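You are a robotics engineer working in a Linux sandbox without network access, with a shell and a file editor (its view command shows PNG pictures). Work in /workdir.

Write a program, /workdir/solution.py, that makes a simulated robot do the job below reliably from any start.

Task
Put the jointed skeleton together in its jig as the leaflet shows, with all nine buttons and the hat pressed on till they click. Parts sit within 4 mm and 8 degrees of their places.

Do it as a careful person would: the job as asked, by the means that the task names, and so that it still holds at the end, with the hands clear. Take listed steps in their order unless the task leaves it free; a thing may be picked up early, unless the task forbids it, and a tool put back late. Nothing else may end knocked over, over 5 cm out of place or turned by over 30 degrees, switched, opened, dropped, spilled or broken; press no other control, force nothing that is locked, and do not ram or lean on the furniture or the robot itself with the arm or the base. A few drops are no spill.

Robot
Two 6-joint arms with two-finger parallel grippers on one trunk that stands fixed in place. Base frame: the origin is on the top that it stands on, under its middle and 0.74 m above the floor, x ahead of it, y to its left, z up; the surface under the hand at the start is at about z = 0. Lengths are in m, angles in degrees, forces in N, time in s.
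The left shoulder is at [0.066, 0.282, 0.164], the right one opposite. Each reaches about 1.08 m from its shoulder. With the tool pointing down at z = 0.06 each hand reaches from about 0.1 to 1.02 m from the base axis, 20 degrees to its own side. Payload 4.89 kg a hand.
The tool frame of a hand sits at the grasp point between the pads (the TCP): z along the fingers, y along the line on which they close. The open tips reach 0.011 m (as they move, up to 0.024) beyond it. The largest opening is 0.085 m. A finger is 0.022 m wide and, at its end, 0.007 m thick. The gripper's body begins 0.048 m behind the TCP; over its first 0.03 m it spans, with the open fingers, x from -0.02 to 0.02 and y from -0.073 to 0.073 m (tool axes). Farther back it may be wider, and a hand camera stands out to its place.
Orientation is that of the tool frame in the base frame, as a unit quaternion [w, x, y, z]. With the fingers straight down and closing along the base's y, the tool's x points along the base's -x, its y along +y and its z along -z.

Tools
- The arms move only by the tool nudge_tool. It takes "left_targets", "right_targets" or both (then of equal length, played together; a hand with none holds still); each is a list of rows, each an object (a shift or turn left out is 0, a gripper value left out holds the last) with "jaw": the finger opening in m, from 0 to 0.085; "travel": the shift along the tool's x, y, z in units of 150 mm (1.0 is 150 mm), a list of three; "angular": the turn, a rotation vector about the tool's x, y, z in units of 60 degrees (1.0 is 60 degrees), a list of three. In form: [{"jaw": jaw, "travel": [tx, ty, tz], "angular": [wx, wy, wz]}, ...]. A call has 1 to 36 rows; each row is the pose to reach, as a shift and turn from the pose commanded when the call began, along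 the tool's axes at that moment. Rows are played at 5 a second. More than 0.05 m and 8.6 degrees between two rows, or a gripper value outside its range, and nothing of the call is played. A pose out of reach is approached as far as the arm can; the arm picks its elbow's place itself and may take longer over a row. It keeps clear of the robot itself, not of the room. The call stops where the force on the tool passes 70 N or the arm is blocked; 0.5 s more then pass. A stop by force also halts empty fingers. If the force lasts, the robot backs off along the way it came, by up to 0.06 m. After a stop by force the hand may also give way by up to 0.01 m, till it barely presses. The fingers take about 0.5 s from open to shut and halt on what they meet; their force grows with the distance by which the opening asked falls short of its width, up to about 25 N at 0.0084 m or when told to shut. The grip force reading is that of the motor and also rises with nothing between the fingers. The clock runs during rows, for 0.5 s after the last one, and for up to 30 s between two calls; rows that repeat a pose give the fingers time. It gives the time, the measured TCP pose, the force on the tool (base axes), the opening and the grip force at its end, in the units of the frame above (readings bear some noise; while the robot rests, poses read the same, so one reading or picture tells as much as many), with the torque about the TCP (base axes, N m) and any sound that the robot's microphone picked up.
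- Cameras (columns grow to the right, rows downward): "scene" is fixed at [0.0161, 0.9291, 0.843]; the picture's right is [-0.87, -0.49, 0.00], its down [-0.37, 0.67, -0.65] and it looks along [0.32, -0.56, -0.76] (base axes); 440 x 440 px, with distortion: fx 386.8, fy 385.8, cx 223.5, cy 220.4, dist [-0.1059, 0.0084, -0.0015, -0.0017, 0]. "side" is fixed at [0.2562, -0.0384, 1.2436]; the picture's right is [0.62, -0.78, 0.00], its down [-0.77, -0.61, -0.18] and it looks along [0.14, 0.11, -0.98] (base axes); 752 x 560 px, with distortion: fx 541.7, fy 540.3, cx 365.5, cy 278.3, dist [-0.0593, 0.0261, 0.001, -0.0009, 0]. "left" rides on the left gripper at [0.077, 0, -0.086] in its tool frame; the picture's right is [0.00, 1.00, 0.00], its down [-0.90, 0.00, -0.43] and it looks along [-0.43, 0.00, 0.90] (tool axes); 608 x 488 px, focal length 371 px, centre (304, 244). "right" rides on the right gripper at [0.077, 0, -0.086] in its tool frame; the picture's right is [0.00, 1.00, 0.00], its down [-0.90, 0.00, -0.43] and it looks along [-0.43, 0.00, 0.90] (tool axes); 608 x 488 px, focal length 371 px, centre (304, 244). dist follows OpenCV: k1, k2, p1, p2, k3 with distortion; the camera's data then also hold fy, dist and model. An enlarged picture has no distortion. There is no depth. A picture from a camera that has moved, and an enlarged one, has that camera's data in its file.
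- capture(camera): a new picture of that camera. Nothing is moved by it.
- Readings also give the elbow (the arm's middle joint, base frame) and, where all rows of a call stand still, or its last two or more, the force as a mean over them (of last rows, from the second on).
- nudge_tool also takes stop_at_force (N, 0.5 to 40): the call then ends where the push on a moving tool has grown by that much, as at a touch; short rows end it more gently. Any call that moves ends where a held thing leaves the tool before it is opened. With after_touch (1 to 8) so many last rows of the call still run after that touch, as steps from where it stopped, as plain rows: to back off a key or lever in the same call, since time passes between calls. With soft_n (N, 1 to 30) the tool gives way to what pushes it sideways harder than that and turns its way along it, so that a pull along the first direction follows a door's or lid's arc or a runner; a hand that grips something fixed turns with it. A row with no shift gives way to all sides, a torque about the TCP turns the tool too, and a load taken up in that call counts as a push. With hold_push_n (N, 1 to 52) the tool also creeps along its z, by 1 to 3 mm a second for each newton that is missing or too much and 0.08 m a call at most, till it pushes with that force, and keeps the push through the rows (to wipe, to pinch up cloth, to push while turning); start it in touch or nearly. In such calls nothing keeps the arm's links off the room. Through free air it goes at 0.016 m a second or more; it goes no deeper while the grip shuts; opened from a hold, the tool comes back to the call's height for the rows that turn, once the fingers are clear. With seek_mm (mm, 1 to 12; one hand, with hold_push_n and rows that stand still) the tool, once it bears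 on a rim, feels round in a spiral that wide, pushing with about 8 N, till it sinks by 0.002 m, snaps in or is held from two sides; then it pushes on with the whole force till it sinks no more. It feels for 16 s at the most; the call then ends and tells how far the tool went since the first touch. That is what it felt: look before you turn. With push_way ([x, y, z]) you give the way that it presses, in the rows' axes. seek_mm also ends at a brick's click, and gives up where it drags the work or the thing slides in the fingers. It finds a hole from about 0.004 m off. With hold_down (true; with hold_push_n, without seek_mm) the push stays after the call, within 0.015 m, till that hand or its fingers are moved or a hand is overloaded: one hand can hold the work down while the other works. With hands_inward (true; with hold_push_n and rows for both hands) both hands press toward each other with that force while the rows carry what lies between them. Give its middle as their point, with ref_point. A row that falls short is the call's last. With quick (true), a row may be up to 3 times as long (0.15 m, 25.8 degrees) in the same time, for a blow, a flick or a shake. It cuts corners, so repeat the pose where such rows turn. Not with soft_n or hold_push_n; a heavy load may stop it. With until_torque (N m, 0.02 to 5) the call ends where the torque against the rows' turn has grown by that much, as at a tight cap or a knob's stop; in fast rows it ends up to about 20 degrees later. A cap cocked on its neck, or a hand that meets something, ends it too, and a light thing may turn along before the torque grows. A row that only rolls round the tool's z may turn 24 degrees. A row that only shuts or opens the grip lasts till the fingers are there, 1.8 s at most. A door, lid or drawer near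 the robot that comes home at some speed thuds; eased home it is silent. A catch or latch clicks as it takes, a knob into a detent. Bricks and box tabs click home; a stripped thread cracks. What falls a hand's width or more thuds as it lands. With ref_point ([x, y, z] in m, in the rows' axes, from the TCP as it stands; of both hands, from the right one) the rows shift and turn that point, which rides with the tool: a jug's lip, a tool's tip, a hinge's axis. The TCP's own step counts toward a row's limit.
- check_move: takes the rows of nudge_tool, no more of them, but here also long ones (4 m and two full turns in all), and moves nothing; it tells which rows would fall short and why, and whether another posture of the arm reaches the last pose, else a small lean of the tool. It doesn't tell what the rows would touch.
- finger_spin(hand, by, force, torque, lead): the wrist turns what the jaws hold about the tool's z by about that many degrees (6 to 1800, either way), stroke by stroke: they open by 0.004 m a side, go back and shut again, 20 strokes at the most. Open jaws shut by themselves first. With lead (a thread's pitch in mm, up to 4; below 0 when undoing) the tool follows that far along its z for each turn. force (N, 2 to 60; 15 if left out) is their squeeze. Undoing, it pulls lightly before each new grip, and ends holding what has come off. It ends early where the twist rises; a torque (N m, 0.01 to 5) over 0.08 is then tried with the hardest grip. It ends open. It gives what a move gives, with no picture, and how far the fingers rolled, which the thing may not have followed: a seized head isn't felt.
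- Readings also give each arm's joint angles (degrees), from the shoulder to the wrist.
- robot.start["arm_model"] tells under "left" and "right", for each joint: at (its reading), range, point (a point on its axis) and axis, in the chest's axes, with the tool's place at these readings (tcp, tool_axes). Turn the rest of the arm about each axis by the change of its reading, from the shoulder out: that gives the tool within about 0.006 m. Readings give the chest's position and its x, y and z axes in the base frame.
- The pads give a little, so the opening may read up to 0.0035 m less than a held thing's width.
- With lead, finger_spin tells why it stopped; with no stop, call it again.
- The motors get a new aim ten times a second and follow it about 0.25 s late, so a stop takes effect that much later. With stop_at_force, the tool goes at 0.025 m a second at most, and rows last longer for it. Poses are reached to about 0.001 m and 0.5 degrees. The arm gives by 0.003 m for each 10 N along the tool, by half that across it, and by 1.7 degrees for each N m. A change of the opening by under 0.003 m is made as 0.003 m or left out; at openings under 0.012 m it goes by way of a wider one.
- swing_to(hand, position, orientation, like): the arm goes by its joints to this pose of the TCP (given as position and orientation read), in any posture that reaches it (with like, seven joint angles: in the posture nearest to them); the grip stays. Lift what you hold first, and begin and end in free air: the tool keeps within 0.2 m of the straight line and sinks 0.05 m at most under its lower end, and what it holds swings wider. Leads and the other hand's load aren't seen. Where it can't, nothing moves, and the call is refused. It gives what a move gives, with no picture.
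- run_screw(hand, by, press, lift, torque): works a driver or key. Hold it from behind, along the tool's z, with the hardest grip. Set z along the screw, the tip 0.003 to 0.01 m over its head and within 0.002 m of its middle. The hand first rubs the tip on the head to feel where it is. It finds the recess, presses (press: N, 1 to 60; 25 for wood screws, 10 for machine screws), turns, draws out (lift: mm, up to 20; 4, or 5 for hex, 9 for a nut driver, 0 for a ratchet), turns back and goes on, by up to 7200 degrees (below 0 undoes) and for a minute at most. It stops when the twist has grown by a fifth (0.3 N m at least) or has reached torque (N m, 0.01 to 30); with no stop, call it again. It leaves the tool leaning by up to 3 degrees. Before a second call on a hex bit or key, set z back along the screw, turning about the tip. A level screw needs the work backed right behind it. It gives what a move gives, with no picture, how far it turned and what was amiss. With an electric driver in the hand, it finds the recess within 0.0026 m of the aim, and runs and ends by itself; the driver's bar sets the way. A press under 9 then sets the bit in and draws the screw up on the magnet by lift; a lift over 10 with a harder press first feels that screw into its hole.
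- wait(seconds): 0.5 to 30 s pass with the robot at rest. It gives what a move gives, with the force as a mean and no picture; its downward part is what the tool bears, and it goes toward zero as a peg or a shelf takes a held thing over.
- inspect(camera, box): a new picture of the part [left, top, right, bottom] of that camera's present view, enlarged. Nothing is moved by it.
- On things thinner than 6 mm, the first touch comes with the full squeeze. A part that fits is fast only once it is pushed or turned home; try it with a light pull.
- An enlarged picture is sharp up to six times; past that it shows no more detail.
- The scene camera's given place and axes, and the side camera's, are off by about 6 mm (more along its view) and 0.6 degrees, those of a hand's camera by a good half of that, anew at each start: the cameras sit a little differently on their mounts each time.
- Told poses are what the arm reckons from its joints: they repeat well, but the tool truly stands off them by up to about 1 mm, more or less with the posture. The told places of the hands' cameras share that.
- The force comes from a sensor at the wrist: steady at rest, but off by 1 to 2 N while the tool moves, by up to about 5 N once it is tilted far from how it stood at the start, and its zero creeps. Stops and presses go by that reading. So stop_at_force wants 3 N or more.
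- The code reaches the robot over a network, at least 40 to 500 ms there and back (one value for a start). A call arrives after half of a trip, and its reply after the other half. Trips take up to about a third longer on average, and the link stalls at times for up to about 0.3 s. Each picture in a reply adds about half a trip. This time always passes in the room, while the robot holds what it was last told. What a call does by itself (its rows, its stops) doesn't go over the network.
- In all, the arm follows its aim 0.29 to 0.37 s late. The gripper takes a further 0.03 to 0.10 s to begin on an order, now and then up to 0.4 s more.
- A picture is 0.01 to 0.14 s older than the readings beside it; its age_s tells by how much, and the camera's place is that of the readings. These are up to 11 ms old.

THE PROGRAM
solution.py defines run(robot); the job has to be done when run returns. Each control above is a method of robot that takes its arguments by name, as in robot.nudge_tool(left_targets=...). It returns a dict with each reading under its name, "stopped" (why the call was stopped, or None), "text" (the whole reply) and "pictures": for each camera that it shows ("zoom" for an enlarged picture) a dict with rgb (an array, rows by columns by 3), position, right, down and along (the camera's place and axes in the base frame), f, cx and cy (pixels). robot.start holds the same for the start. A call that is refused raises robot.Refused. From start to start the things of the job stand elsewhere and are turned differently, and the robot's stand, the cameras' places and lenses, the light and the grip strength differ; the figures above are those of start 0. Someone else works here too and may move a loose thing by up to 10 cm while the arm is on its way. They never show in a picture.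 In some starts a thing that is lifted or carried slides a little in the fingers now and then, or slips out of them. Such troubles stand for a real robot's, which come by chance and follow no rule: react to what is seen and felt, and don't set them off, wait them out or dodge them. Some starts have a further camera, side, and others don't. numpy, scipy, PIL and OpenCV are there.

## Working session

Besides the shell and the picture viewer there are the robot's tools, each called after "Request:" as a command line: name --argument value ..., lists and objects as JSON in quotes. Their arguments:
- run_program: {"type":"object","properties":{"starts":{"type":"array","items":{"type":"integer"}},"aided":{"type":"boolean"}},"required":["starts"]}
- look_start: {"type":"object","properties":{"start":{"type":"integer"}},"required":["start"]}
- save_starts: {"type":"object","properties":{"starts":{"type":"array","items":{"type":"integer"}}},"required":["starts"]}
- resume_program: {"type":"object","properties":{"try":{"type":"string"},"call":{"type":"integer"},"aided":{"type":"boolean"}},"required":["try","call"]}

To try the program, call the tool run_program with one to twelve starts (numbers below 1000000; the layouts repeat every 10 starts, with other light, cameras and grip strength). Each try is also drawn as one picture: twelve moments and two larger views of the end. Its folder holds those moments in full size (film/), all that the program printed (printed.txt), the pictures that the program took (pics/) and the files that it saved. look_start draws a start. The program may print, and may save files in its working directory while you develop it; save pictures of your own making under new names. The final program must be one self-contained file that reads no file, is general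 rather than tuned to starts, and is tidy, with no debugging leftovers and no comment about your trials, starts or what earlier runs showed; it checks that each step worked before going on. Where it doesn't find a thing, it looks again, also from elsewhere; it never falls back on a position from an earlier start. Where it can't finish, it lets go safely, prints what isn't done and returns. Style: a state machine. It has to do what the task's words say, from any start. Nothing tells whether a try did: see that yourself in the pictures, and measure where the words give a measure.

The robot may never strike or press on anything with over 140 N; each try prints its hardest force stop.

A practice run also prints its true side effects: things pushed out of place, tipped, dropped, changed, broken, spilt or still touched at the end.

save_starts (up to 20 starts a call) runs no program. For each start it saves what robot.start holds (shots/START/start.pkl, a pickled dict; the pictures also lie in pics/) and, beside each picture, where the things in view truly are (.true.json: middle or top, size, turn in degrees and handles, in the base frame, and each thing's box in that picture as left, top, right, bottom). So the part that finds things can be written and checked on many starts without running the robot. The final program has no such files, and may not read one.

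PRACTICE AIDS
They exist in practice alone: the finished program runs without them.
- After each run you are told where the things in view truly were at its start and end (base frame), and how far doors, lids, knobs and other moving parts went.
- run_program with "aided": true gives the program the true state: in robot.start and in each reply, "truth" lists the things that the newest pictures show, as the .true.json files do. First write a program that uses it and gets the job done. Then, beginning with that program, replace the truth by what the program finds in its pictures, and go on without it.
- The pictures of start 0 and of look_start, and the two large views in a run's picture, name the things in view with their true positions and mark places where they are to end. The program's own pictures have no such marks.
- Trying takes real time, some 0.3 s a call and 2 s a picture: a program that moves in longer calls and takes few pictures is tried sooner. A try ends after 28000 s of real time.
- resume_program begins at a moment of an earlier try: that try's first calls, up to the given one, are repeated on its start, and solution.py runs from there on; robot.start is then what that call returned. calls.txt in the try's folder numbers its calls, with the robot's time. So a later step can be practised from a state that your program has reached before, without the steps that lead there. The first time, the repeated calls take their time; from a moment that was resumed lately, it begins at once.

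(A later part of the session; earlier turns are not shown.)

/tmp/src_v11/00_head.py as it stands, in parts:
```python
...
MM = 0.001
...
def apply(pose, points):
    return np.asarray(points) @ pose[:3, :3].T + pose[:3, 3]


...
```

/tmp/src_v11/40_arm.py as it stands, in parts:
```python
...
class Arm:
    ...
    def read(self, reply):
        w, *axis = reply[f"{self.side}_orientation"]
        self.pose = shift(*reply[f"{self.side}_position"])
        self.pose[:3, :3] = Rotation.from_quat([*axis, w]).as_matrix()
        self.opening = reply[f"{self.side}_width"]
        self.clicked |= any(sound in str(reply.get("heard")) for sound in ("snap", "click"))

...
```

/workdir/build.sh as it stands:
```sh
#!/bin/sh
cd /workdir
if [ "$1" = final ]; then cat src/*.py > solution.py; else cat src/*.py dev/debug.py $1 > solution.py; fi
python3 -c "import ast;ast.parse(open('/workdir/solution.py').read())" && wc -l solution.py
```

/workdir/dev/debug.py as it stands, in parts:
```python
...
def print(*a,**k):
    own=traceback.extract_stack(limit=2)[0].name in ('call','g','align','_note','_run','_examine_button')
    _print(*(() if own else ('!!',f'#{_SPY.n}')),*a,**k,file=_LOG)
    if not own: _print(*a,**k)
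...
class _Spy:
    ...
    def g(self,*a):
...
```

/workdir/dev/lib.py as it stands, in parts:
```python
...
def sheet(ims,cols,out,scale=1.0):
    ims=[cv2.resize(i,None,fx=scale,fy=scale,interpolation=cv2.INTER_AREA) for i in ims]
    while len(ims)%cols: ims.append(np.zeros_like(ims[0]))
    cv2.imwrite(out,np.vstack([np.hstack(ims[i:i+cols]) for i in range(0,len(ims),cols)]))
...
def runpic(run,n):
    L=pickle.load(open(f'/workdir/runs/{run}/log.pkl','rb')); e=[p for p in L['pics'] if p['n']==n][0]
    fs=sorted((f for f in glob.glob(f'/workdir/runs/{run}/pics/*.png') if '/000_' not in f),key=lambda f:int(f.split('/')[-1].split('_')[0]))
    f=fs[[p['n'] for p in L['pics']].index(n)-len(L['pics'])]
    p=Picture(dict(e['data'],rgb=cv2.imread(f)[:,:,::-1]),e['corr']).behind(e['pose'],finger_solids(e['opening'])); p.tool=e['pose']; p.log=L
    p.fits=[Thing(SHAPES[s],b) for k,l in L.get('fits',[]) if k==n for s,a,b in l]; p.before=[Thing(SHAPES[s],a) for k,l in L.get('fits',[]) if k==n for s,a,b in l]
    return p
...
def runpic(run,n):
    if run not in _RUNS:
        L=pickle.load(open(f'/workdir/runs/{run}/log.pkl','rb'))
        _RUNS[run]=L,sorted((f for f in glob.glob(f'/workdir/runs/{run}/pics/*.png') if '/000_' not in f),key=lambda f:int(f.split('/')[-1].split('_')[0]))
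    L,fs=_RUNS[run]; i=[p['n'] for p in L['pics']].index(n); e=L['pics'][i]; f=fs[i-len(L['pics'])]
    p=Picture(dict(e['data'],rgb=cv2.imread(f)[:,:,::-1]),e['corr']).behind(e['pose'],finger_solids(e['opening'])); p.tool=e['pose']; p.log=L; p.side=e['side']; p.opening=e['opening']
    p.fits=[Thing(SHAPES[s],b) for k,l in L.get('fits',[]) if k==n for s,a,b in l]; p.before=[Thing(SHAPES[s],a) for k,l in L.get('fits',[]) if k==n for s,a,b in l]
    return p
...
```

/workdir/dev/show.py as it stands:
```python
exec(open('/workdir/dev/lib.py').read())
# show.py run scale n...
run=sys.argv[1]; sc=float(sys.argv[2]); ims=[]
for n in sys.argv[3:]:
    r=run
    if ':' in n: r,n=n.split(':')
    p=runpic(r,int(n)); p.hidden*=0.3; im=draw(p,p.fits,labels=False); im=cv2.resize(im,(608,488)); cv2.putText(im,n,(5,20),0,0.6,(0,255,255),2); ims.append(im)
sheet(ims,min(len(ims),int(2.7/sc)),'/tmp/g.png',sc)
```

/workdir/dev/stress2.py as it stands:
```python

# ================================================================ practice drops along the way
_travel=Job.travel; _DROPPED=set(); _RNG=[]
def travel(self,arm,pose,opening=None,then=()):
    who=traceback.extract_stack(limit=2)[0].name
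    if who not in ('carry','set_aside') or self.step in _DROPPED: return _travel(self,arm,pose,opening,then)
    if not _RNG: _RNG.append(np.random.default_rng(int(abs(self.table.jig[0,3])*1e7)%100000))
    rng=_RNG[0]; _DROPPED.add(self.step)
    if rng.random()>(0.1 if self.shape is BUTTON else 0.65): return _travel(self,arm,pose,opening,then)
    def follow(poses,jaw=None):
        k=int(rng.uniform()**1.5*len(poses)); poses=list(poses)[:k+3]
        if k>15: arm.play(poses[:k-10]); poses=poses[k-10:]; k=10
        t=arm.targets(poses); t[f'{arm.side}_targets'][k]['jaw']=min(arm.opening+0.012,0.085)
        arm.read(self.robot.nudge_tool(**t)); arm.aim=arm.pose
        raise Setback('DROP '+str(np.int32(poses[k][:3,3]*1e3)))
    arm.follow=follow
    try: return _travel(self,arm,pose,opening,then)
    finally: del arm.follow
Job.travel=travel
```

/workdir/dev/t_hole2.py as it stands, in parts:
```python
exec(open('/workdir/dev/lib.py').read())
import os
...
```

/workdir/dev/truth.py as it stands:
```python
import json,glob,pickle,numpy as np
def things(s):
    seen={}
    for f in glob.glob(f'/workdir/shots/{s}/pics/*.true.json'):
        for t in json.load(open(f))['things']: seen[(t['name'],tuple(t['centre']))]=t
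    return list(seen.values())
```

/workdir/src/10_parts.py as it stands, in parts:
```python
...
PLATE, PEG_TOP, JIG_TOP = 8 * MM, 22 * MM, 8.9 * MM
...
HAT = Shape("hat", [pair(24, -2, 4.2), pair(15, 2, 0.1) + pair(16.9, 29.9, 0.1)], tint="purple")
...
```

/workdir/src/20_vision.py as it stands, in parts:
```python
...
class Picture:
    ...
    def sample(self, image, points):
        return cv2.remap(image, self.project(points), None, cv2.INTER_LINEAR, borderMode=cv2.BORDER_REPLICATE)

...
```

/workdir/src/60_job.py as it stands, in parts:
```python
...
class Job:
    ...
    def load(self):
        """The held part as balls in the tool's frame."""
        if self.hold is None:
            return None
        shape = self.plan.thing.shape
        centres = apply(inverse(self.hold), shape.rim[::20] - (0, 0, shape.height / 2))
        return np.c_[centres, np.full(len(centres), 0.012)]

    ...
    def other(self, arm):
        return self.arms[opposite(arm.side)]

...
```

```bash
cd /workdir && cp -r src /tmp/src_v12 && ./build.sh dev/stress2.py && awk 'length>120' src/*.py
```

```text
1870 solution.py
        ways = [TOPPLED_BUTTON, UPTURNED_BUTTON] if shape is BUTTON else [BACKS.get(shape), ON_EDGE] * (shape in SLENDER)
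```

Request:
run_program --starts '[130,131,132,133,134,135,136,137,138,139]'

```text
start 130: the program ran to its end; ended at 1239 s after 886 calls; force stops 0; side effects: none; picture: runs/054_start130/film.png
truly, at the start (base frame, m): rib cage middle [0.269, 0.396, 0.011], turned -6.0 degrees; forearm bone middle [0.138, 0.618, 0.011], turned 120.0 degrees; shin bone middle [0.584, 0.629, 0.011], turned -100.0 degrees; forearm bone middle [0.328, -0.19, 0.011], turned 125.0 degrees; shin bone middle [0.445, -0.187, 0.011], turned -165.0 degrees; skull middle [0.105, -0.23, 0.007], turned -104.0 degrees; upper arm bone middle [0.34, 0.672, 0.004], turned 147.0 degrees; thigh bone middle [0.605, 0.53, 0.004], turned 122.0 degrees; upper arm bone middle [0.666, -0.343, 0.004], turned 1.0 degrees; thigh bone middle [0.639, -0.139, 0.004], turned -11.0 degrees; orange button middle [0.39, 0.371, 0.006], turned 164.0 degrees; orange button middle [0.427, 0.415, 0.006], turned 71.0 degrees; orange button middle [0.592, 0.46, 0.006], turned 11.0 degrees; orange button middle [0.449, 0.513, 0.006], turned -9.0 degrees; orange button middle [0.472, -0.414, 0.006], turned -11.0 degrees; orange button middle [0.272, -0.347, 0.006], turned -72.0 degrees
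truly, at the end (base frame, m): rib cage middle [0.345, 0.128, 0.02], turned 0.0 degrees; forearm bone middle [0.448, 0.092, 0.02], turned 14.0 degrees; shin bone middle [0.286, -0.047, 0.02], turned 6.0 degrees; forearm bone middle [0.244, 0.093, 0.02], turned -8.0 degrees; shin bone middle [0.403, -0.048, 0.02], turned -6.0 degrees; skull middle [0.345, 0.226, 0.024], turned -1.0 degrees; upper arm bone middle [0.415, 0.149, 0.021], turned 48.0 degrees; thigh bone middle [0.304, 0.027, 0.021], turned -17.0 degrees; upper arm bone middle [0.274, 0.149, 0.021], turned 131.0 degrees; thigh bone middle [0.384, 0.026, 0.021], turned 17.0 degrees; orange button middle [0.345, 0.193, 0.031], turned 134.0 degrees; orange button middle [0.299, 0.171, 0.031], turned 41.0 degrees; orange button middle [0.249, 0.128, 0.031], turned -48.0 degrees; orange button middle [0.391, 0.171, 0.031], turned -69.0 degrees; orange button middle [0.372, 0.066, 0.031], turned 49.0 degrees; orange button middle [0.293, -0.012, 0.031], turned -43.0 degrees
rib cage: DROP [311 262  93]
left forearm: DROP [ 318 -186   73]
right forearm: DROP [180 632  75]
left shin: DROP [478 198  72]
left upper arm: DROP [381 607  73]
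right upper arm: DROP [379 621  73]
left thigh: DROP [452 216  73]
right thigh: DROP [ 544 -162   73]
The skeleton is put together.

start 131: the program ran to its end; ended at 1817 s after 1070 calls; force stops 0; side effects: none; picture: runs/054_start131/film.png
truly, at the start (base frame, m): rib cage middle [0.194, 0.204, 0.011], turned 55.0 degrees; forearm bone middle [0.199, 0.431, 0.011], turned 47.0 degrees; shin bone middle [0.277, 0.343, 0.011], turned -81.0 degrees; forearm bone middle [0.307, -0.435, 0.011], turned 142.0 degrees; shin bone middle [0.62, -0.597, 0.011], turned -66.0 degrees; skull middle [0.498, -0.711, 0.007], turned -130.0 degrees; upper arm bone middle [0.403, 0.339, 0.004], turned 65.0 degrees; thigh bone middle [0.378, 0.214, 0.004], turned -137.0 degrees; upper arm bone middle [0.298, -0.715, 0.004], turned -65.0 degrees; thigh bone middle [0.57, -0.491, 0.004], turned -37.0 degrees; orange button middle [0.665, 0.193, 0.006], turned -120.0 degrees; orange button middle [0.459, 0.154, 0.006], turned 43.0 degrees; orange button middle [0.297, 0.422, 0.006], turned -138.0 degrees; orange button middle [0.451, 0.193, 0.006], turned -168.0 degrees; orange button middle [0.427, -0.465, 0.006], turned -142.0 degrees; orange button middle [0.404, -0.522, 0.006], turned 60.0 degrees
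truly, at the end (base frame, m): rib cage middle [0.295, -0.121, 0.02], turned 0.0 degrees; forearm bone middle [0.399, -0.157, 0.02], turned 14.0 degrees; shin bone middle [0.236, -0.296, 0.02], turned 6.0 degrees; forearm bone middle [0.195, -0.158, 0.02], turned -8.0 degrees; shin bone middle [0.354, -0.297, 0.02], turned -6.0 degrees; skull middle [0.296, -0.023, 0.024], turned -1.0 degrees; upper arm bone middle [0.366, -0.1, 0.021], turned 48.0 degrees; thigh bone middle [0.255, -0.222, 0.021], turned 162.0 degrees; upper arm bone middle [0.225, -0.1, 0.021], turned 132.0 degrees; thigh bone middle [0.336, -0.222, 0.021], turned -164.0 degrees; orange button middle [0.324, -0.183, 0.031], turned -154.0 degrees; orange button middle [0.249, -0.078, 0.031], turned 13.0 degrees; orange button middle [0.268, -0.183, 0.031], turned -168.0 degrees; orange button middle [0.391, -0.122, 0.031], turned 120.0 degrees; orange button middle [0.243, -0.261, 0.031], turned 37.0 degrees; orange button middle [0.341, -0.078, 0.031], turned -50.0 degrees
rib cage: DROP [ 300 -116   93]
left forearm: DROP [ 330 -440   75]
right forearm: DROP [239 376  76]
left shin: DROP [295 328  73]
right shin: DROP [ 591 -568   73]
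left upper arm: DROP [ 419 -342   73]
right upper arm: DROP [379 -72  72]
left thigh: DROP [ 497 -461   72]
skull: DROP [ 256 -156   72]
neck button: DROP [387  47  77]
right hip button: DROP [526 150  75]
hat: DROP [ 360 -536   75]
The skeleton is put together.

start 132: the program ran to its end; ended at 1637 s after 1012 calls; force stops 0; side effects: none; picture: runs/054_start132/film.png
truly, at the start (base frame, m): rib cage middle [0.238, 0.418, 0.011], turned 112.0 degrees; forearm bone middle [0.565, 0.362, 0.011], turned 147.0 degrees; shin bone middle [0.486, 0.533, 0.011], turned -122.0 degrees; forearm bone middle [0.599, -0.44, 0.011], turned -6.0 degrees; shin bone middle [0.248, -0.247, 0.011], turned 83.0 degrees; skull middle [0.168, -0.099, 0.007], turned 138.0 degrees; upper arm bone middle [0.232, 0.629, 0.004], turned -158.0 degrees; thigh bone middle [0.45, 0.403, 0.004], turned 143.0 degrees; upper arm bone middle [0.502, -0.045, 0.004], turned 173.0 degrees; thigh bone middle [0.59, -0.349, 0.004], turned 99.0 degrees; orange button middle [0.6, 0.452, 0.006], turned 163.0 degrees; orange button middle [0.367, 0.398, 0.006], turned 118.0 degrees; orange button middle [0.475, -0.293, 0.006], turned -151.0 degrees; orange button middle [0.238, -0.299, 0.006], turned 10.0 degrees; orange button middle [0.433, -0.175, 0.006], turned 47.0 degrees; orange button middle [0.593, -0.237, 0.006], turned 51.0 degrees
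truly, at the end (base frame, m): rib cage middle [0.345, 0.128, 0.02], turned -1.0 degrees; forearm bone middle [0.244, 0.092, 0.02], turned -8.0 degrees; shin bone middle [0.287, -0.046, 0.02], turned 6.0 degrees; forearm bone middle [0.449, 0.092, 0.02], turned 14.0 degrees; shin bone middle [0.404, -0.047, 0.02], turned -6.0 degrees; skull middle [0.345, 0.227, 0.024], turned 1.0 degrees; upper arm bone middle [0.274, 0.15, 0.021], turned 132.0 degrees; thigh bone middle [0.305, 0.028, 0.021], turned 164.0 degrees; upper arm bone middle [0.416, 0.149, 0.021], turned -131.0 degrees; thigh bone middle [0.385, 0.027, 0.021], turned -162.0 degrees; orange button middle [0.249, 0.127, 0.031], turned 104.0 degrees; orange button middle [0.391, 0.171, 0.031], turned -73.0 degrees; orange button middle [0.299, 0.172, 0.031], turned 142.0 degrees; orange button middle [0.345, 0.193, 0.031], turned 87.0 degrees; orange button middle [0.372, 0.066, 0.031], turned -121.0 degrees; orange button middle [0.398, -0.012, 0.031], turned 52.0 degrees
rib cage: DROP [332 249  93]
right forearm: DROP [374  -6  73]
right forearm: stopped in row 2 (right hand): the held thing left the tool; the commanded pose is now the measured one
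right shin: DROP [ 276 -222   73]
left upper arm: DROP [337 517  72]
right thigh: DROP [ 500 -148   73]
right thigh: stopped in row 8 (right hand): the held thing left the tool; the commanded pose is now the measured one
skull: DROP [131 -70  69]
skull: stopped in row 5 (right hand): the held thing left the tool; the commanded pose is now the measured one
neck button: DROP [363 229  77]
right knee button: DROP [ 264 -270   73]
hat: DROP [469  10  74]
The skeleton is put together.

start 133: the program ran to its end; ended at 1580 s after 1145 calls; force stops 0; side effects: none; picture: runs/054_start133/film.png
truly, at the start (base frame, m): rib cage middle [0.073, 0.272, 0.011], turned 73.0 degrees; forearm bone middle [0.392, 0.367, 0.011], turned 143.0 degrees; shin bone middle [0.216, 0.465, 0.011], turned -63.0 degrees; forearm bone middle [0.29, -0.264, 0.011], turned 1.0 degrees; shin bone middle [0.444, -0.493, 0.011], turned -138.0 degrees; skull middle [0.177, -0.249, 0.007], turned 158.0 degrees; upper arm bone middle [0.422, 0.566, 0.004], turned -81.0 degrees; thigh bone middle [0.615, 0.481, 0.004], turned 24.0 degrees; upper arm bone middle [0.464, -0.225, 0.004], turned -24.0 degrees; thigh bone middle [0.441, -0.384, 0.004], turned 108.0 degrees; orange button middle [0.487, 0.311, 0.006], turned -154.0 degrees; orange button middle [0.662, 0.301, 0.006], turned 15.0 degrees; orange button middle [0.474, 0.201, 0.006], turned -60.0 degrees; orange button middle [0.248, 0.385, 0.006], turned 131.0 degrees; orange button middle [0.439, 0.083, 0.006], turned 99.0 degrees; orange button middle [0.183, -0.363, 0.006], turned -176.0 degrees
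truly, at the end (base frame, m): rib cage middle [0.294, 0.078, 0.02], turned 0.0 degrees; forearm bone middle [0.195, 0.041, 0.02], turned -8.0 degrees; shin bone middle [0.237, -0.096, 0.02], turned 6.0 degrees; forearm bone middle [0.399, 0.043, 0.02], turned 14.0 degrees; shin bone middle [0.353, -0.095, 0.02], turned -6.0 degrees; skull middle [0.294, 0.177, 0.024], turned 1.0 degrees; upper arm bone middle [0.365, 0.1, 0.021], turned -132.0 degrees; thigh bone middle [0.334, -0.022, 0.021], turned 17.0 degrees; upper arm bone middle [0.224, 0.1, 0.021], turned 133.0 degrees; thigh bone middle [0.255, -0.022, 0.021], turned 164.0 degrees; orange button middle [0.295, 0.144, 0.031], turned 175.0 degrees; orange button middle [0.243, -0.061, 0.031], turned -45.0 degrees; orange button middle [0.249, 0.122, 0.031], turned -90.0 degrees; orange button middle [0.39, 0.077, 0.031], turned 101.0 degrees; orange button middle [0.266, 0.017, 0.031], turned 100.0 degrees; orange button middle [0.341, 0.122, 0.031], turned 179.0 degrees
rib cage: the part is no longer where it was
left forearm: DROP [213  63  73]
right forearm: DROP [ 346 -158   73]
left shin: DROP [358 488  74]
left upper arm: DROP [ 447 -164   73]
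right upper arm: DROP [461 297  73]
left thigh: DROP [423 204  73]
skull: DROP [304  71  72]
right hip button: DROP [ 267 -274   77]
right hip button: the part doesn't go down on its seat
right hip button: the part doesn't go down on its seat
right hip button: the part doesn't go down on its seat
right hip button: the part is no longer where it was
The skeleton is put together.

start 134: the program ran to its end; ended at 1159 s after 792 calls; force stops 0; side effects: none; picture: runs/054_start134/film.png
truly, at the start (base frame, m): rib cage middle [0.27, 0.407, 0.011], turned -108.0 degrees; forearm bone middle [0.39, 0.622, 0.011], turned 117.0 degrees; shin bone middle [0.243, 0.562, 0.011], turned -169.0 degrees; forearm bone middle [0.584, -0.156, 0.011], turned -64.0 degrees; shin bone middle [0.459, -0.314, 0.011], turned 162.0 degrees; skull middle [0.223, -0.248, 0.007], turned -120.0 degrees; upper arm bone middle [0.583, 0.436, 0.004], turned 152.0 degrees; thigh bone middle [0.453, 0.407, 0.004], turned -31.0 degrees; upper arm bone middle [0.158, -0.069, 0.004], turned -98.0 degrees; thigh bone middle [0.359, -0.181, 0.004], turned -66.0 degrees; orange button middle [0.514, 0.508, 0.006], turned -107.0 degrees; orange button middle [0.498, 0.171, 0.006], turned -143.0 degrees; orange button middle [0.421, 0.558, 0.006], turned 73.0 degrees; orange button middle [0.523, 0.351, 0.006], turned -175.0 degrees; orange button middle [0.519, -0.024, 0.006], turned 49.0 degrees; orange button middle [0.446, -0.163, 0.006], turned 49.0 degrees
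truly, at the end (base frame, m): rib cage middle [0.345, 0.129, 0.02], turned 0.0 degrees; forearm bone middle [0.245, 0.093, 0.02], turned -8.0 degrees; shin bone middle [0.286, -0.046, 0.02], turned 5.0 degrees; forearm bone middle [0.448, 0.093, 0.02], turned 14.0 degrees; shin bone middle [0.403, -0.047, 0.02], turned -6.0 degrees; skull middle [0.346, 0.227, 0.024], turned -1.0 degrees; upper arm bone middle [0.275, 0.15, 0.021], turned 132.0 degrees; thigh bone middle [0.305, 0.028, 0.021], turned -16.0 degrees; upper arm bone middle [0.415, 0.15, 0.021], turned -133.0 degrees; thigh bone middle [0.385, 0.027, 0.021], turned 17.0 degrees; orange button middle [0.299, 0.173, 0.031], turned -168.0 degrees; orange button middle [0.25, 0.128, 0.031], turned -174.0 degrees; orange button middle [0.345, 0.194, 0.031], turned 8.0 degrees; orange button middle [0.391, 0.172, 0.031], turned 153.0 degrees; orange button middle [0.439, 0.128, 0.031], turned 48.0 degrees; orange button middle [0.317, 0.067, 0.031], turned 49.0 degrees
rib cage: DROP [292 321  93]
left forearm: DROP [275 120  72]
right forearm: DROP [ 565 -158   72]
left shin: DROP [274 593  75]
right shin: DROP [408 -68  73]
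right thigh: DROP [ 370 -145   73]
hat: DROP [ 490 -361   73]
The skeleton is put together.

start 135: the program ran to its end; ended at 1290 s after 810 calls; force stops 0; side effects: none; picture: runs/054_start135/film.png
truly, at the start (base frame, m): rib cage middle [0.243, 0.457, 0.011], turned 150.0 degrees; forearm bone middle [0.622, 0.404, 0.011], turned 45.0 degrees; shin bone middle [0.639, 0.582, 0.011], turned -173.0 degrees; forearm bone middle [0.093, -0.269, 0.011], turned -49.0 degrees; shin bone middle [0.299, -0.36, 0.011], turned -75.0 degrees; skull middle [0.295, -0.238, 0.007], turned -37.0 degrees; upper arm bone middle [0.179, 0.643, 0.004], turned 148.0 degrees; thigh bone middle [0.481, 0.535, 0.004], turned 152.0 degrees; upper arm bone middle [0.282, -0.444, 0.004], turned -55.0 degrees; thigh bone middle [0.464, -0.217, 0.004], turned 172.0 degrees; orange button middle [0.397, 0.485, 0.006], turned -23.0 degrees; orange button middle [0.357, 0.524, 0.006], turned -82.0 degrees; orange button middle [0.449, 0.68, 0.006], turned 119.0 degrees; orange button middle [0.498, 0.363, 0.006], turned -57.0 degrees; orange button middle [0.532, -0.26, 0.006], turned -35.0 degrees; orange button middle [0.431, -0.342, 0.006], turned -168.0 degrees
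truly, at the end (base frame, m): rib cage middle [0.345, 0.128, 0.02], turned 1.0 degrees; forearm bone middle [0.244, 0.09, 0.02], turned -9.0 degrees; shin bone middle [0.287, -0.047, 0.02], turned 6.0 degrees; forearm bone middle [0.448, 0.091, 0.02], turned 14.0 degrees; shin bone middle [0.404, -0.046, 0.02], turned -6.0 degrees; skull middle [0.345, 0.227, 0.024], turned -2.0 degrees; upper arm bone middle [0.274, 0.148, 0.021], turned -47.0 degrees; thigh bone middle [0.306, 0.027, 0.021], turned 163.0 degrees; upper arm bone middle [0.415, 0.149, 0.021], turned 47.0 degrees; thigh bone middle [0.385, 0.027, 0.021], turned -164.0 degrees; orange button middle [0.344, 0.193, 0.031], turned -151.0 degrees; orange button middle [0.25, 0.126, 0.031], turned 28.0 degrees; orange button middle [0.391, 0.172, 0.031], turned -88.0 degrees; orange button middle [0.318, 0.066, 0.031], turned -23.0 degrees; orange button middle [0.374, 0.067, 0.031], turned -137.0 degrees; orange button middle [0.397, -0.012, 0.031], turned -66.0 degrees
rib cage: DROP [338 465  94]
left shin: DROP [567 541  72]
right shin: DROP [ 387 -129   73]
left upper arm: DROP [238 672  74]
left upper arm: the part doesn't go down on its seat
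right upper arm: DROP [ 313 -424   75]
skull: the fingers didn't close on the part
skull: DROP [ 285 -146   72]
left hip button: DROP [ 447 -100   76]
hat: the part doesn't go down on its seat
The skeleton is put together.

start 136: the program ran to its end; ended at 1196 s after 840 calls; force stops 0; side effects: none; picture: runs/054_start136/film.png
truly, at the start (base frame, m): rib cage middle [0.216, 0.405, 0.011], turned 99.0 degrees; forearm bone middle [0.248, 0.626, 0.011], turned 161.0 degrees; shin bone middle [0.482, 0.48, 0.011], turned -81.0 degrees; forearm bone middle [0.292, -0.192, 0.011], turned -11.0 degrees; shin bone middle [0.504, -0.402, 0.011], turned 24.0 degrees; skull middle [0.568, -0.193, 0.007], turned -63.0 degrees; upper arm bone middle [0.489, 0.572, 0.004], turned 10.0 degrees; thigh bone middle [0.449, 0.382, 0.004], turned 27.0 degrees; upper arm bone middle [0.546, -0.273, 0.004], turned 77.0 degrees; thigh bone middle [0.404, -0.211, 0.004], turned 174.0 degrees; orange button middle [0.381, 0.382, 0.006], turned 44.0 degrees; orange button middle [0.541, 0.415, 0.006], turned -92.0 degrees; orange button middle [0.665, 0.497, 0.006], turned -164.0 degrees; orange button middle [0.613, 0.457, 0.006], turned 98.0 degrees; orange button middle [0.502, -0.323, 0.006], turned -140.0 degrees; orange button middle [0.365, -0.483, 0.006], turned 162.0 degrees
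truly, at the end (base frame, m): rib cage middle [0.345, 0.128, 0.02], turned 0.0 degrees; forearm bone middle [0.449, 0.093, 0.02], turned 14.0 degrees; shin bone middle [0.286, -0.046, 0.02], turned 6.0 degrees; forearm bone middle [0.244, 0.092, 0.02], turned -8.0 degrees; shin bone middle [0.404, -0.046, 0.02], turned -6.0 degrees; skull middle [0.345, 0.226, 0.024], turned -1.0 degrees; upper arm bone middle [0.416, 0.15, 0.021], turned -131.0 degrees; thigh bone middle [0.305, 0.027, 0.021], turned -17.0 degrees; upper arm bone middle [0.274, 0.149, 0.021], turned 131.0 degrees; thigh bone middle [0.385, 0.028, 0.021], turned -163.0 degrees; orange button middle [0.344, 0.193, 0.031], turned 14.0 degrees; orange button middle [0.299, 0.171, 0.031], turned -123.0 degrees; orange button middle [0.441, 0.128, 0.031], turned 166.0 degrees; orange button middle [0.249, 0.128, 0.031], turned 38.0 degrees; orange button middle [0.373, 0.067, 0.031], turned -110.0 degrees; orange button middle [0.292, -0.012, 0.031], turned -106.0 degrees
rib cage: DROP [312 274  93]
left forearm: DROP [283   6  73]
right forearm: DROP [474 354  72]
right shin: DROP [ 498 -336   73]
left upper arm: DROP [ 534 -237   73]
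right thigh: DROP [ 408 -174   73]
hat: DROP [440  -1  73]
The skeleton is put together.

start 137: the program ran to its end; ended at 1331 s after 879 calls; force stops 0; side effects: none; picture: runs/054_start137/film.png
truly, at the start (base frame, m): rib cage middle [0.311, 0.555, 0.011], turned 42.0 degrees; forearm bone middle [0.433, 0.395, 0.011], turned -74.0 degrees; shin bone middle [0.62, 0.57, 0.011], turned -82.0 degrees; forearm bone middle [0.313, -0.232, 0.011], turned 1.0 degrees; shin bone middle [0.648, -0.24, 0.011], turned -162.0 degrees; skull middle [0.154, -0.053, 0.007], turned 100.0 degrees; upper arm bone middle [0.449, 0.502, 0.004], turned 160.0 degrees; thigh bone middle [0.527, 0.551, 0.004], turned -15.0 degrees; upper arm bone middle [0.335, -0.408, 0.004], turned 0.0 degrees; thigh bone middle [0.507, -0.318, 0.004], turned 142.0 degrees; orange button middle [0.51, 0.233, 0.006], turned -150.0 degrees; orange button middle [0.198, 0.389, 0.006], turned 3.0 degrees; orange button middle [0.683, 0.367, 0.006], turned 80.0 degrees; orange button middle [0.59, 0.484, 0.006], turned -131.0 degrees; orange button middle [0.521, -0.433, 0.006], turned 58.0 degrees; orange button middle [0.412, -0.292, 0.006], turned -170.0 degrees
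truly, at the end (base frame, m): rib cage middle [0.345, 0.129, 0.02], turned 0.0 degrees; forearm bone middle [0.245, 0.092, 0.02], turned -8.0 degrees; shin bone middle [0.287, -0.046, 0.02], turned 6.0 degrees; forearm bone middle [0.449, 0.093, 0.02], turned 14.0 degrees; shin bone middle [0.404, -0.047, 0.02], turned -6.0 degrees; skull middle [0.345, 0.227, 0.024], turned -1.0 degrees; upper arm bone middle [0.416, 0.15, 0.021], turned -132.0 degrees; thigh bone middle [0.385, 0.028, 0.021], turned -163.0 degrees; upper arm bone middle [0.275, 0.15, 0.021], turned 133.0 degrees; thigh bone middle [0.305, 0.028, 0.021], turned 163.0 degrees; orange button middle [0.317, 0.067, 0.031], turned -120.0 degrees; orange button middle [0.293, -0.011, 0.031], turned -28.0 degrees; orange button middle [0.397, -0.012, 0.031], turned 21.0 degrees; orange button middle [0.345, 0.194, 0.031], turned -161.0 degrees; orange button middle [0.373, 0.067, 0.031], turned 118.0 degrees; orange button middle [0.441, 0.128, 0.031], turned -140.0 degrees
rib cage: DROP [363 492  92]
right forearm: DROP [ 391 -102   73]
right upper arm: the part is no longer where it was
right upper arm: DROP [469 331  73]
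left thigh: DROP [392 -51  73]
neck button: DROP [445 211  76]
hat: DROP [373 226  75]
hat: the part is no longer where it was
hat: the part is no longer where it was
hat: no part for it is found within reach
Not done: hat.

start 138: the program ran to its end; ended at 1162 s after 774 calls; force stops 0; side effects: none; picture: runs/054_start138/film.png
truly, at the start (base frame, m): rib cage middle [0.362, 0.426, 0.011], turned -91.0 degrees; forearm bone middle [0.49, 0.635, 0.011], turned 93.0 degrees; shin bone middle [0.218, 0.523, 0.011], turned -50.0 degrees; forearm bone middle [0.118, -0.099, 0.011], turned -65.0 degrees; shin bone middle [0.276, -0.395, 0.011], turned 57.0 degrees; skull middle [0.447, -0.163, 0.007], turned -29.0 degrees; upper arm bone middle [0.645, 0.468, 0.004], turned 47.0 degrees; thigh bone middle [0.486, 0.342, 0.004], turned 13.0 degrees; upper arm bone middle [0.503, -0.297, 0.004], turned -67.0 degrees; thigh bone middle [0.612, -0.432, 0.004], turned -129.0 degrees; orange button middle [0.506, 0.196, 0.006], turned -67.0 degrees; orange button middle [0.163, 0.383, 0.006], turned 88.0 degrees; orange button middle [0.517, 0.423, 0.006], turned 39.0 degrees; orange button middle [0.645, -0.319, 0.006], turned -82.0 degrees; orange button middle [0.516, 0.0, 0.006], turned -122.0 degrees; orange button middle [0.271, -0.142, 0.006], turned -45.0 degrees
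truly, at the end (base frame, m): rib cage middle [0.344, 0.128, 0.02], turned 0.0 degrees; forearm bone middle [0.449, 0.093, 0.02], turned 14.0 degrees; shin bone middle [0.286, -0.046, 0.02], turned 6.0 degrees; forearm bone middle [0.245, 0.091, 0.02], turned -7.0 degrees; shin bone middle [0.403, -0.045, 0.02], turned -6.0 degrees; skull middle [0.345, 0.227, 0.024], turned -1.0 degrees; upper arm bone middle [0.274, 0.149, 0.021], turned -47.0 degrees; thigh bone middle [0.304, 0.028, 0.021], turned -17.0 degrees; upper arm bone middle [0.415, 0.149, 0.021], turned 48.0 degrees; thigh bone middle [0.384, 0.028, 0.021], turned -162.0 degrees; orange button middle [0.316, 0.067, 0.031], turned -69.0 degrees; orange button middle [0.397, -0.011, 0.031], turned 28.0 degrees; orange button middle [0.372, 0.067, 0.031], turned -88.0 degrees; orange button middle [0.293, -0.011, 0.031], turned -23.0 degrees; orange button middle [0.25, 0.126, 0.031], turned -21.0 degrees; orange button middle [0.44, 0.127, 0.031], turned -123.0 degrees
rib cage: DROP [354 158  93]
rib cage: the part is no longer where it was
left forearm: DROP [489 597  73]
right forearm: DROP [504 402  73]
left shin: DROP [272 530  76]
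right shin: DROP [ 328 -301   72]
left upper arm: the part doesn't go down on its seat
left shoulder button: DROP [ 486 -124   75]
hat: DROP [ 406 -187   72]
The skeleton is put together.

start 139: the program ran to its end; ended at 1037 s after 740 calls; force stops 0; side effects: none; picture: runs/054_start139/film.png
truly, at the start (base frame, m): rib cage middle [0.272, 0.412, 0.011], turned -13.0 degrees; forearm bone middle [0.513, 0.17, 0.011], turned 17.0 degrees; shin bone middle [0.67, 0.352, 0.011], turned -157.0 degrees; forearm bone middle [0.599, -0.349, 0.011], turned -35.0 degrees; shin bone middle [0.654, -0.463, 0.011], turned -72.0 degrees; skull middle [0.392, -0.211, 0.007], turned -89.0 degrees; upper arm bone middle [0.581, 0.41, 0.004], turned 35.0 degrees; thigh bone middle [0.561, 0.327, 0.004], turned 87.0 degrees; upper arm bone middle [0.291, -0.284, 0.004], turned 162.0 degrees; thigh bone middle [0.39, -0.367, 0.004], turned 97.0 degrees; orange button middle [0.49, 0.423, 0.006], turned -22.0 degrees; orange button middle [0.427, 0.34, 0.006], turned -67.0 degrees; orange button middle [0.612, 0.487, 0.006], turned 78.0 degrees; orange button middle [0.467, 0.481, 0.006], turned -135.0 degrees; orange button middle [0.174, -0.242, 0.006], turned 5.0 degrees; orange button middle [0.454, -0.297, 0.006], turned 4.0 degrees
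truly, at the end (base frame, m): rib cage middle [0.344, 0.078, 0.02], turned 0.0 degrees; forearm bone middle [0.449, 0.042, 0.02], turned 14.0 degrees; shin bone middle [0.287, -0.098, 0.02], turned 6.0 degrees; forearm bone middle [0.244, 0.042, 0.02], turned -8.0 degrees; shin bone middle [0.404, -0.096, 0.02], turned -6.0 degrees; skull middle [0.345, 0.176, 0.024], turned -1.0 degrees; upper arm bone middle [0.415, 0.1, 0.021], turned 48.0 degrees; thigh bone middle [0.385, -0.023, 0.021], turned 18.0 degrees; upper arm bone middle [0.274, 0.1, 0.021], turned 132.0 degrees; thigh bone middle [0.305, -0.023, 0.021], turned 164.0 degrees; orange button middle [0.39, 0.122, 0.031], turned -56.0 degrees; orange button middle [0.345, 0.144, 0.031], turned -95.0 degrees; orange button middle [0.249, 0.078, 0.031], turned 18.0 degrees; orange button middle [0.298, 0.122, 0.031], turned 166.0 degrees; orange button middle [0.293, -0.063, 0.031], turned 34.0 degrees; orange button middle [0.316, 0.017, 0.031], turned 4.0 degrees
right forearm: DROP [495 147  73]
right shin: DROP [ 636 -377   73]
left upper arm: DROP [553 338  72]
left upper arm: the part doesn't go down on its seat
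skull: DROP [365  94  74]
right shoulder button: DROP [487 352  75]
The skeleton is put together.
```

```bash
cd /workdir; grep -n "hat" -A1 runs/054_start137/log.txt | cut -c1-170 | tail -32; python3 -c "
import pickle
L=pickle.load(open('/workdir/runs/054_start137/log.pkl','rb')); print([p['n'] for p in L['pics']][-50:])"
```

```text
384:[1082.5s @738 1111s] hat: left at (175.8,-312.7,-0.0 y169.7 t0.0) offers=3 lean=0 w=36 idle=160.0 cost=11.2
385:    pic#744 examine/hat: d=[-0.62 -1.32 -0.14] rot=[0.   0.   0.34] match=0.96 share=1.00
386:    pic#744 examine/hat: d=[-0.76 -1.29 -0.37] rot=[0.83 1.07 0.42] match=0.92 share=1.00
387-    #750 l n=5 [6] -> p=[ 173.7 -322.6   25. ] F=[-0.6, -0.7, 0.1] w=0.0432  
--
389:!! #755 hat: DROP [373 226  75]
390-  #756 recover -> look_nearby
--
395:[1126.7s @770 1144s] hat: left at (406.7,231.1,3.1 y134.4 t12.6) offers=0 lean=15 w=36 idle=60.0 cost=26.7 ASKEW
396:    pic#773 examine/hat: d=[ 2.09  1.75 -0.05] rot=[ 0.55 -0.92 -7.35] match=0.32 share=1.00
397:    pic#773 examine/hat: d=[-3.06 -3.04  3.33] rot=[-3.97  5.42 13.38] match=0.09 share=1.00
398:!! #773 hat: the part is no longer where it was
399-  #773 recover -> look_nearby
--
402:[1150.2s @783 1162s] hat: left at (404.0,232.3,4.3 y139.0 t9.4) offers=0 lean=15 w=36 idle=60.0 cost=27.6 ASKEW
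403:    pic#786 examine/hat: d=[-2.2   2.89  0.81] rot=[-1.04  0.82 -5.8 ] match=0.16 share=1.00
404:    pic#786 examine/hat: d=[-1.23  2.4  -1.58] rot=[-1.77 -3.29 -5.38] match=0.16 share=1.00
405:    pic#789 examine/hat: d=[  2.22   0.6  -12.67] rot=[-11.78 -10.63  -2.38] match=0.14 share=1.00
406:    pic#789 examine/hat: d=[-1.29 -3.3  -4.62] rot=[-2.69 -2.3  -3.36] match=0.13 share=1.00
407:    pic#789 examine/hat: d=[ 3.3  -0.58 -6.91] rot=[-4.12 -4.99 -4.31] match=0.22 share=1.00
408:    pic#789 examine/hat: d=[ 0.43  0.02 -1.22] rot=[2.15 0.31 0.1 ] match=0.24 share=1.00
409:!! #791 hat: the part is no longer where it was
410-  #791 recover -> look_nearby
--
412:!! #877 hat: no part for it is found within reach
413-  #877 search -> finish
414:!! #879 Not done: hat.
415-END clock 1330.7 calls 879 pics 152 1309s
[616, 619, 630, 640, 645, 656, 667, 673, 683, 690, 697, 714, 725, 735, 738, 744, 761, 764, 767, 770, 773, 776, 780, 783, 786, 789, 794, 798, 801, 805, 808, 811, 815, 818, 821, 824, 829, 833, 836, 842, 846, 849, 852, 856, 859, 862, 865, 870, 874, 877]
```

```bash
cd /workdir && python3 dev/show.py 054_start137 0.85 761 773 789 2>&1 | tail -3
```

```text
(no output)
```

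View /tmp/g.png

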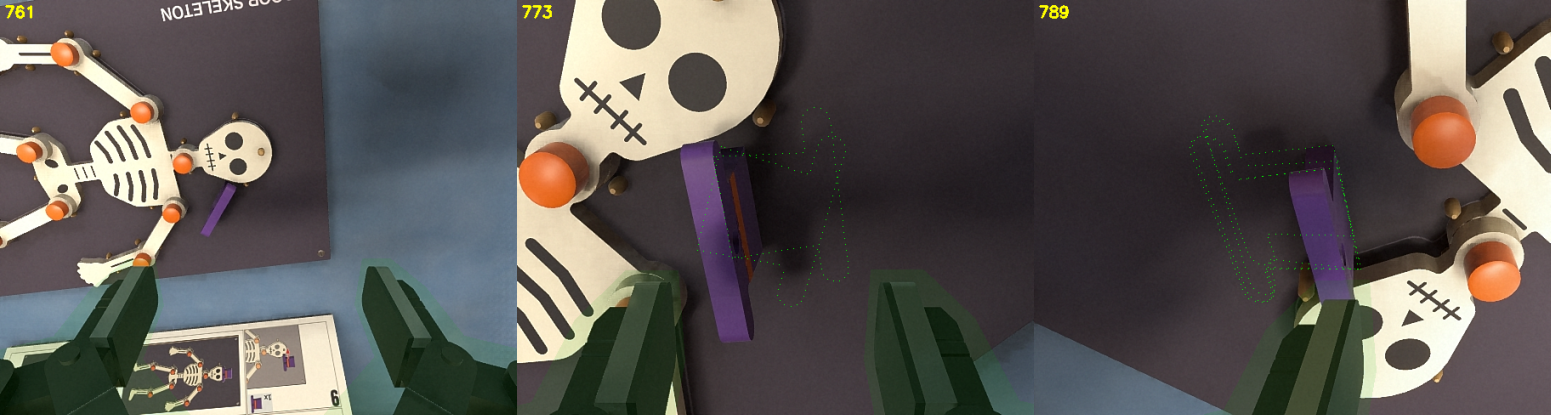

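```bash
cd /workdir && python3 - <<'EOF'
import glob,re,collections
n=0; c=collections.Counter(); other=collections.Counter(); per=[]
for d in sorted(glob.glob('runs/*_start*')):
    k=int(d[5:8])
    try: t=open(d+'/printed.txt').read()
    except: continue
    if k<26 or 'DROP' in t or k in (44,45,46,47,48,50,51,52,53): continue
    try: lg=open(d+'/log.txt').read()
    except: lg=''
    if lg and 'survey' not in lg: continue
    n+=1; m=0
    for l in t.splitlines():
        if 'left the tool' in l: c[re.sub('left |right ','',l.split(':')[0]).split()[-1]]+=1; m+=1
        elif ':' in l: other[l.split(':',1)[1][:45]]+=1
    per.append(m)
print(n,c,collections.Counter(per)); print(other.most_common(12))
EOF
```

```text
36 Counter({'shin': 4, 'cage': 4, 'forearm': 3, 'skull': 3, 'thigh': 2, 'button': 2, 'arm': 1}) Counter({0: 24, 1: 8, 3: 3, 2: 1})
[(" the part doesn't go down on its seat", 29), (" the part doesn't lie right in the fingers", 8), (" the fingers didn't close on the part", 8), (' the fingers met something on the way down', 7), (' the part is no longer where it was', 5), (' no part for it is found within reach', 2), (' right forearm, left shin, right shin, left u', 2), (' there is no clear way to the jig', 1), (' left shin, right shin, left upper arm, right', 1), (' there is no free spot on the table', 1), (' rib cage, left forearm, right forearm, left ', 1), (' stopped in row 18 (right hand): the force on', 1)]
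```

```bash
cd /workdir && cat > /tmp/t1.py <<'EOF'
exec(open('/workdir/dev/lib.py').read())
ims=[]
for d in sorted(glob.glob('runs/049_start*')+glob.glob('runs/054_start*')+['runs/043_start126']):
    t=open(d+'/printed.txt').read()
    if 'put together' not in t or not ('hat: ' in t or '126' in d): continue
    run=d[5:]; L=pickle.load(open(d+'/log.pkl','rb'))
    n=[k for k,l in L['fits'] if l[0][0]=='hat'][-1]; p=runpic(run,n); hat=[f for f in p.fits if f.shape is HAT][-1]
    u,v=np.meshgrid(np.linspace(-40,40,200)*MM,np.linspace(40,-40,200)*MM)
    im=np.uint8(p.sample(p.rgb,apply(hat.pose,np.dstack([u,v,0*u+PLATE])))[:,:,::-1]).copy(); cv2.putText(im,run[9:],(3,15),0,0.5,(0,255,255),1); ims.append(im)
sheet(ims,7,'/tmp/g.png',1.0)
EOF
python3 /tmp/t1.py
```

```text
Traceback (most recent call last):
  File "/tmp/t1.py", line 6, in <module>
    run=d[5:]; L=pickle.load(open(d+'/log.pkl','rb'))
                             ~~~~^^^^^^^^^^^^^^^^^^^
FileNotFoundError: [Errno 2] No such file or directory: 'runs/043_start126/log.pkl'
```

View /tmp/g.png

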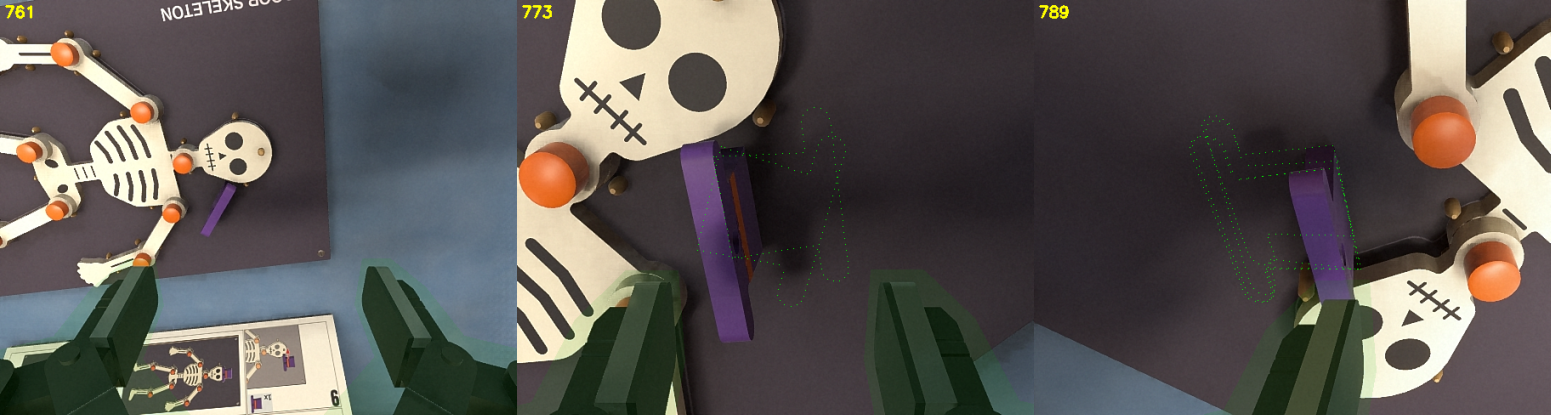

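```bash
cd /workdir && sed -i "s/+\['runs\/043_start126'\]//" /tmp/t1.py && python3 /tmp/t1.py
```

```text
(no output)
```

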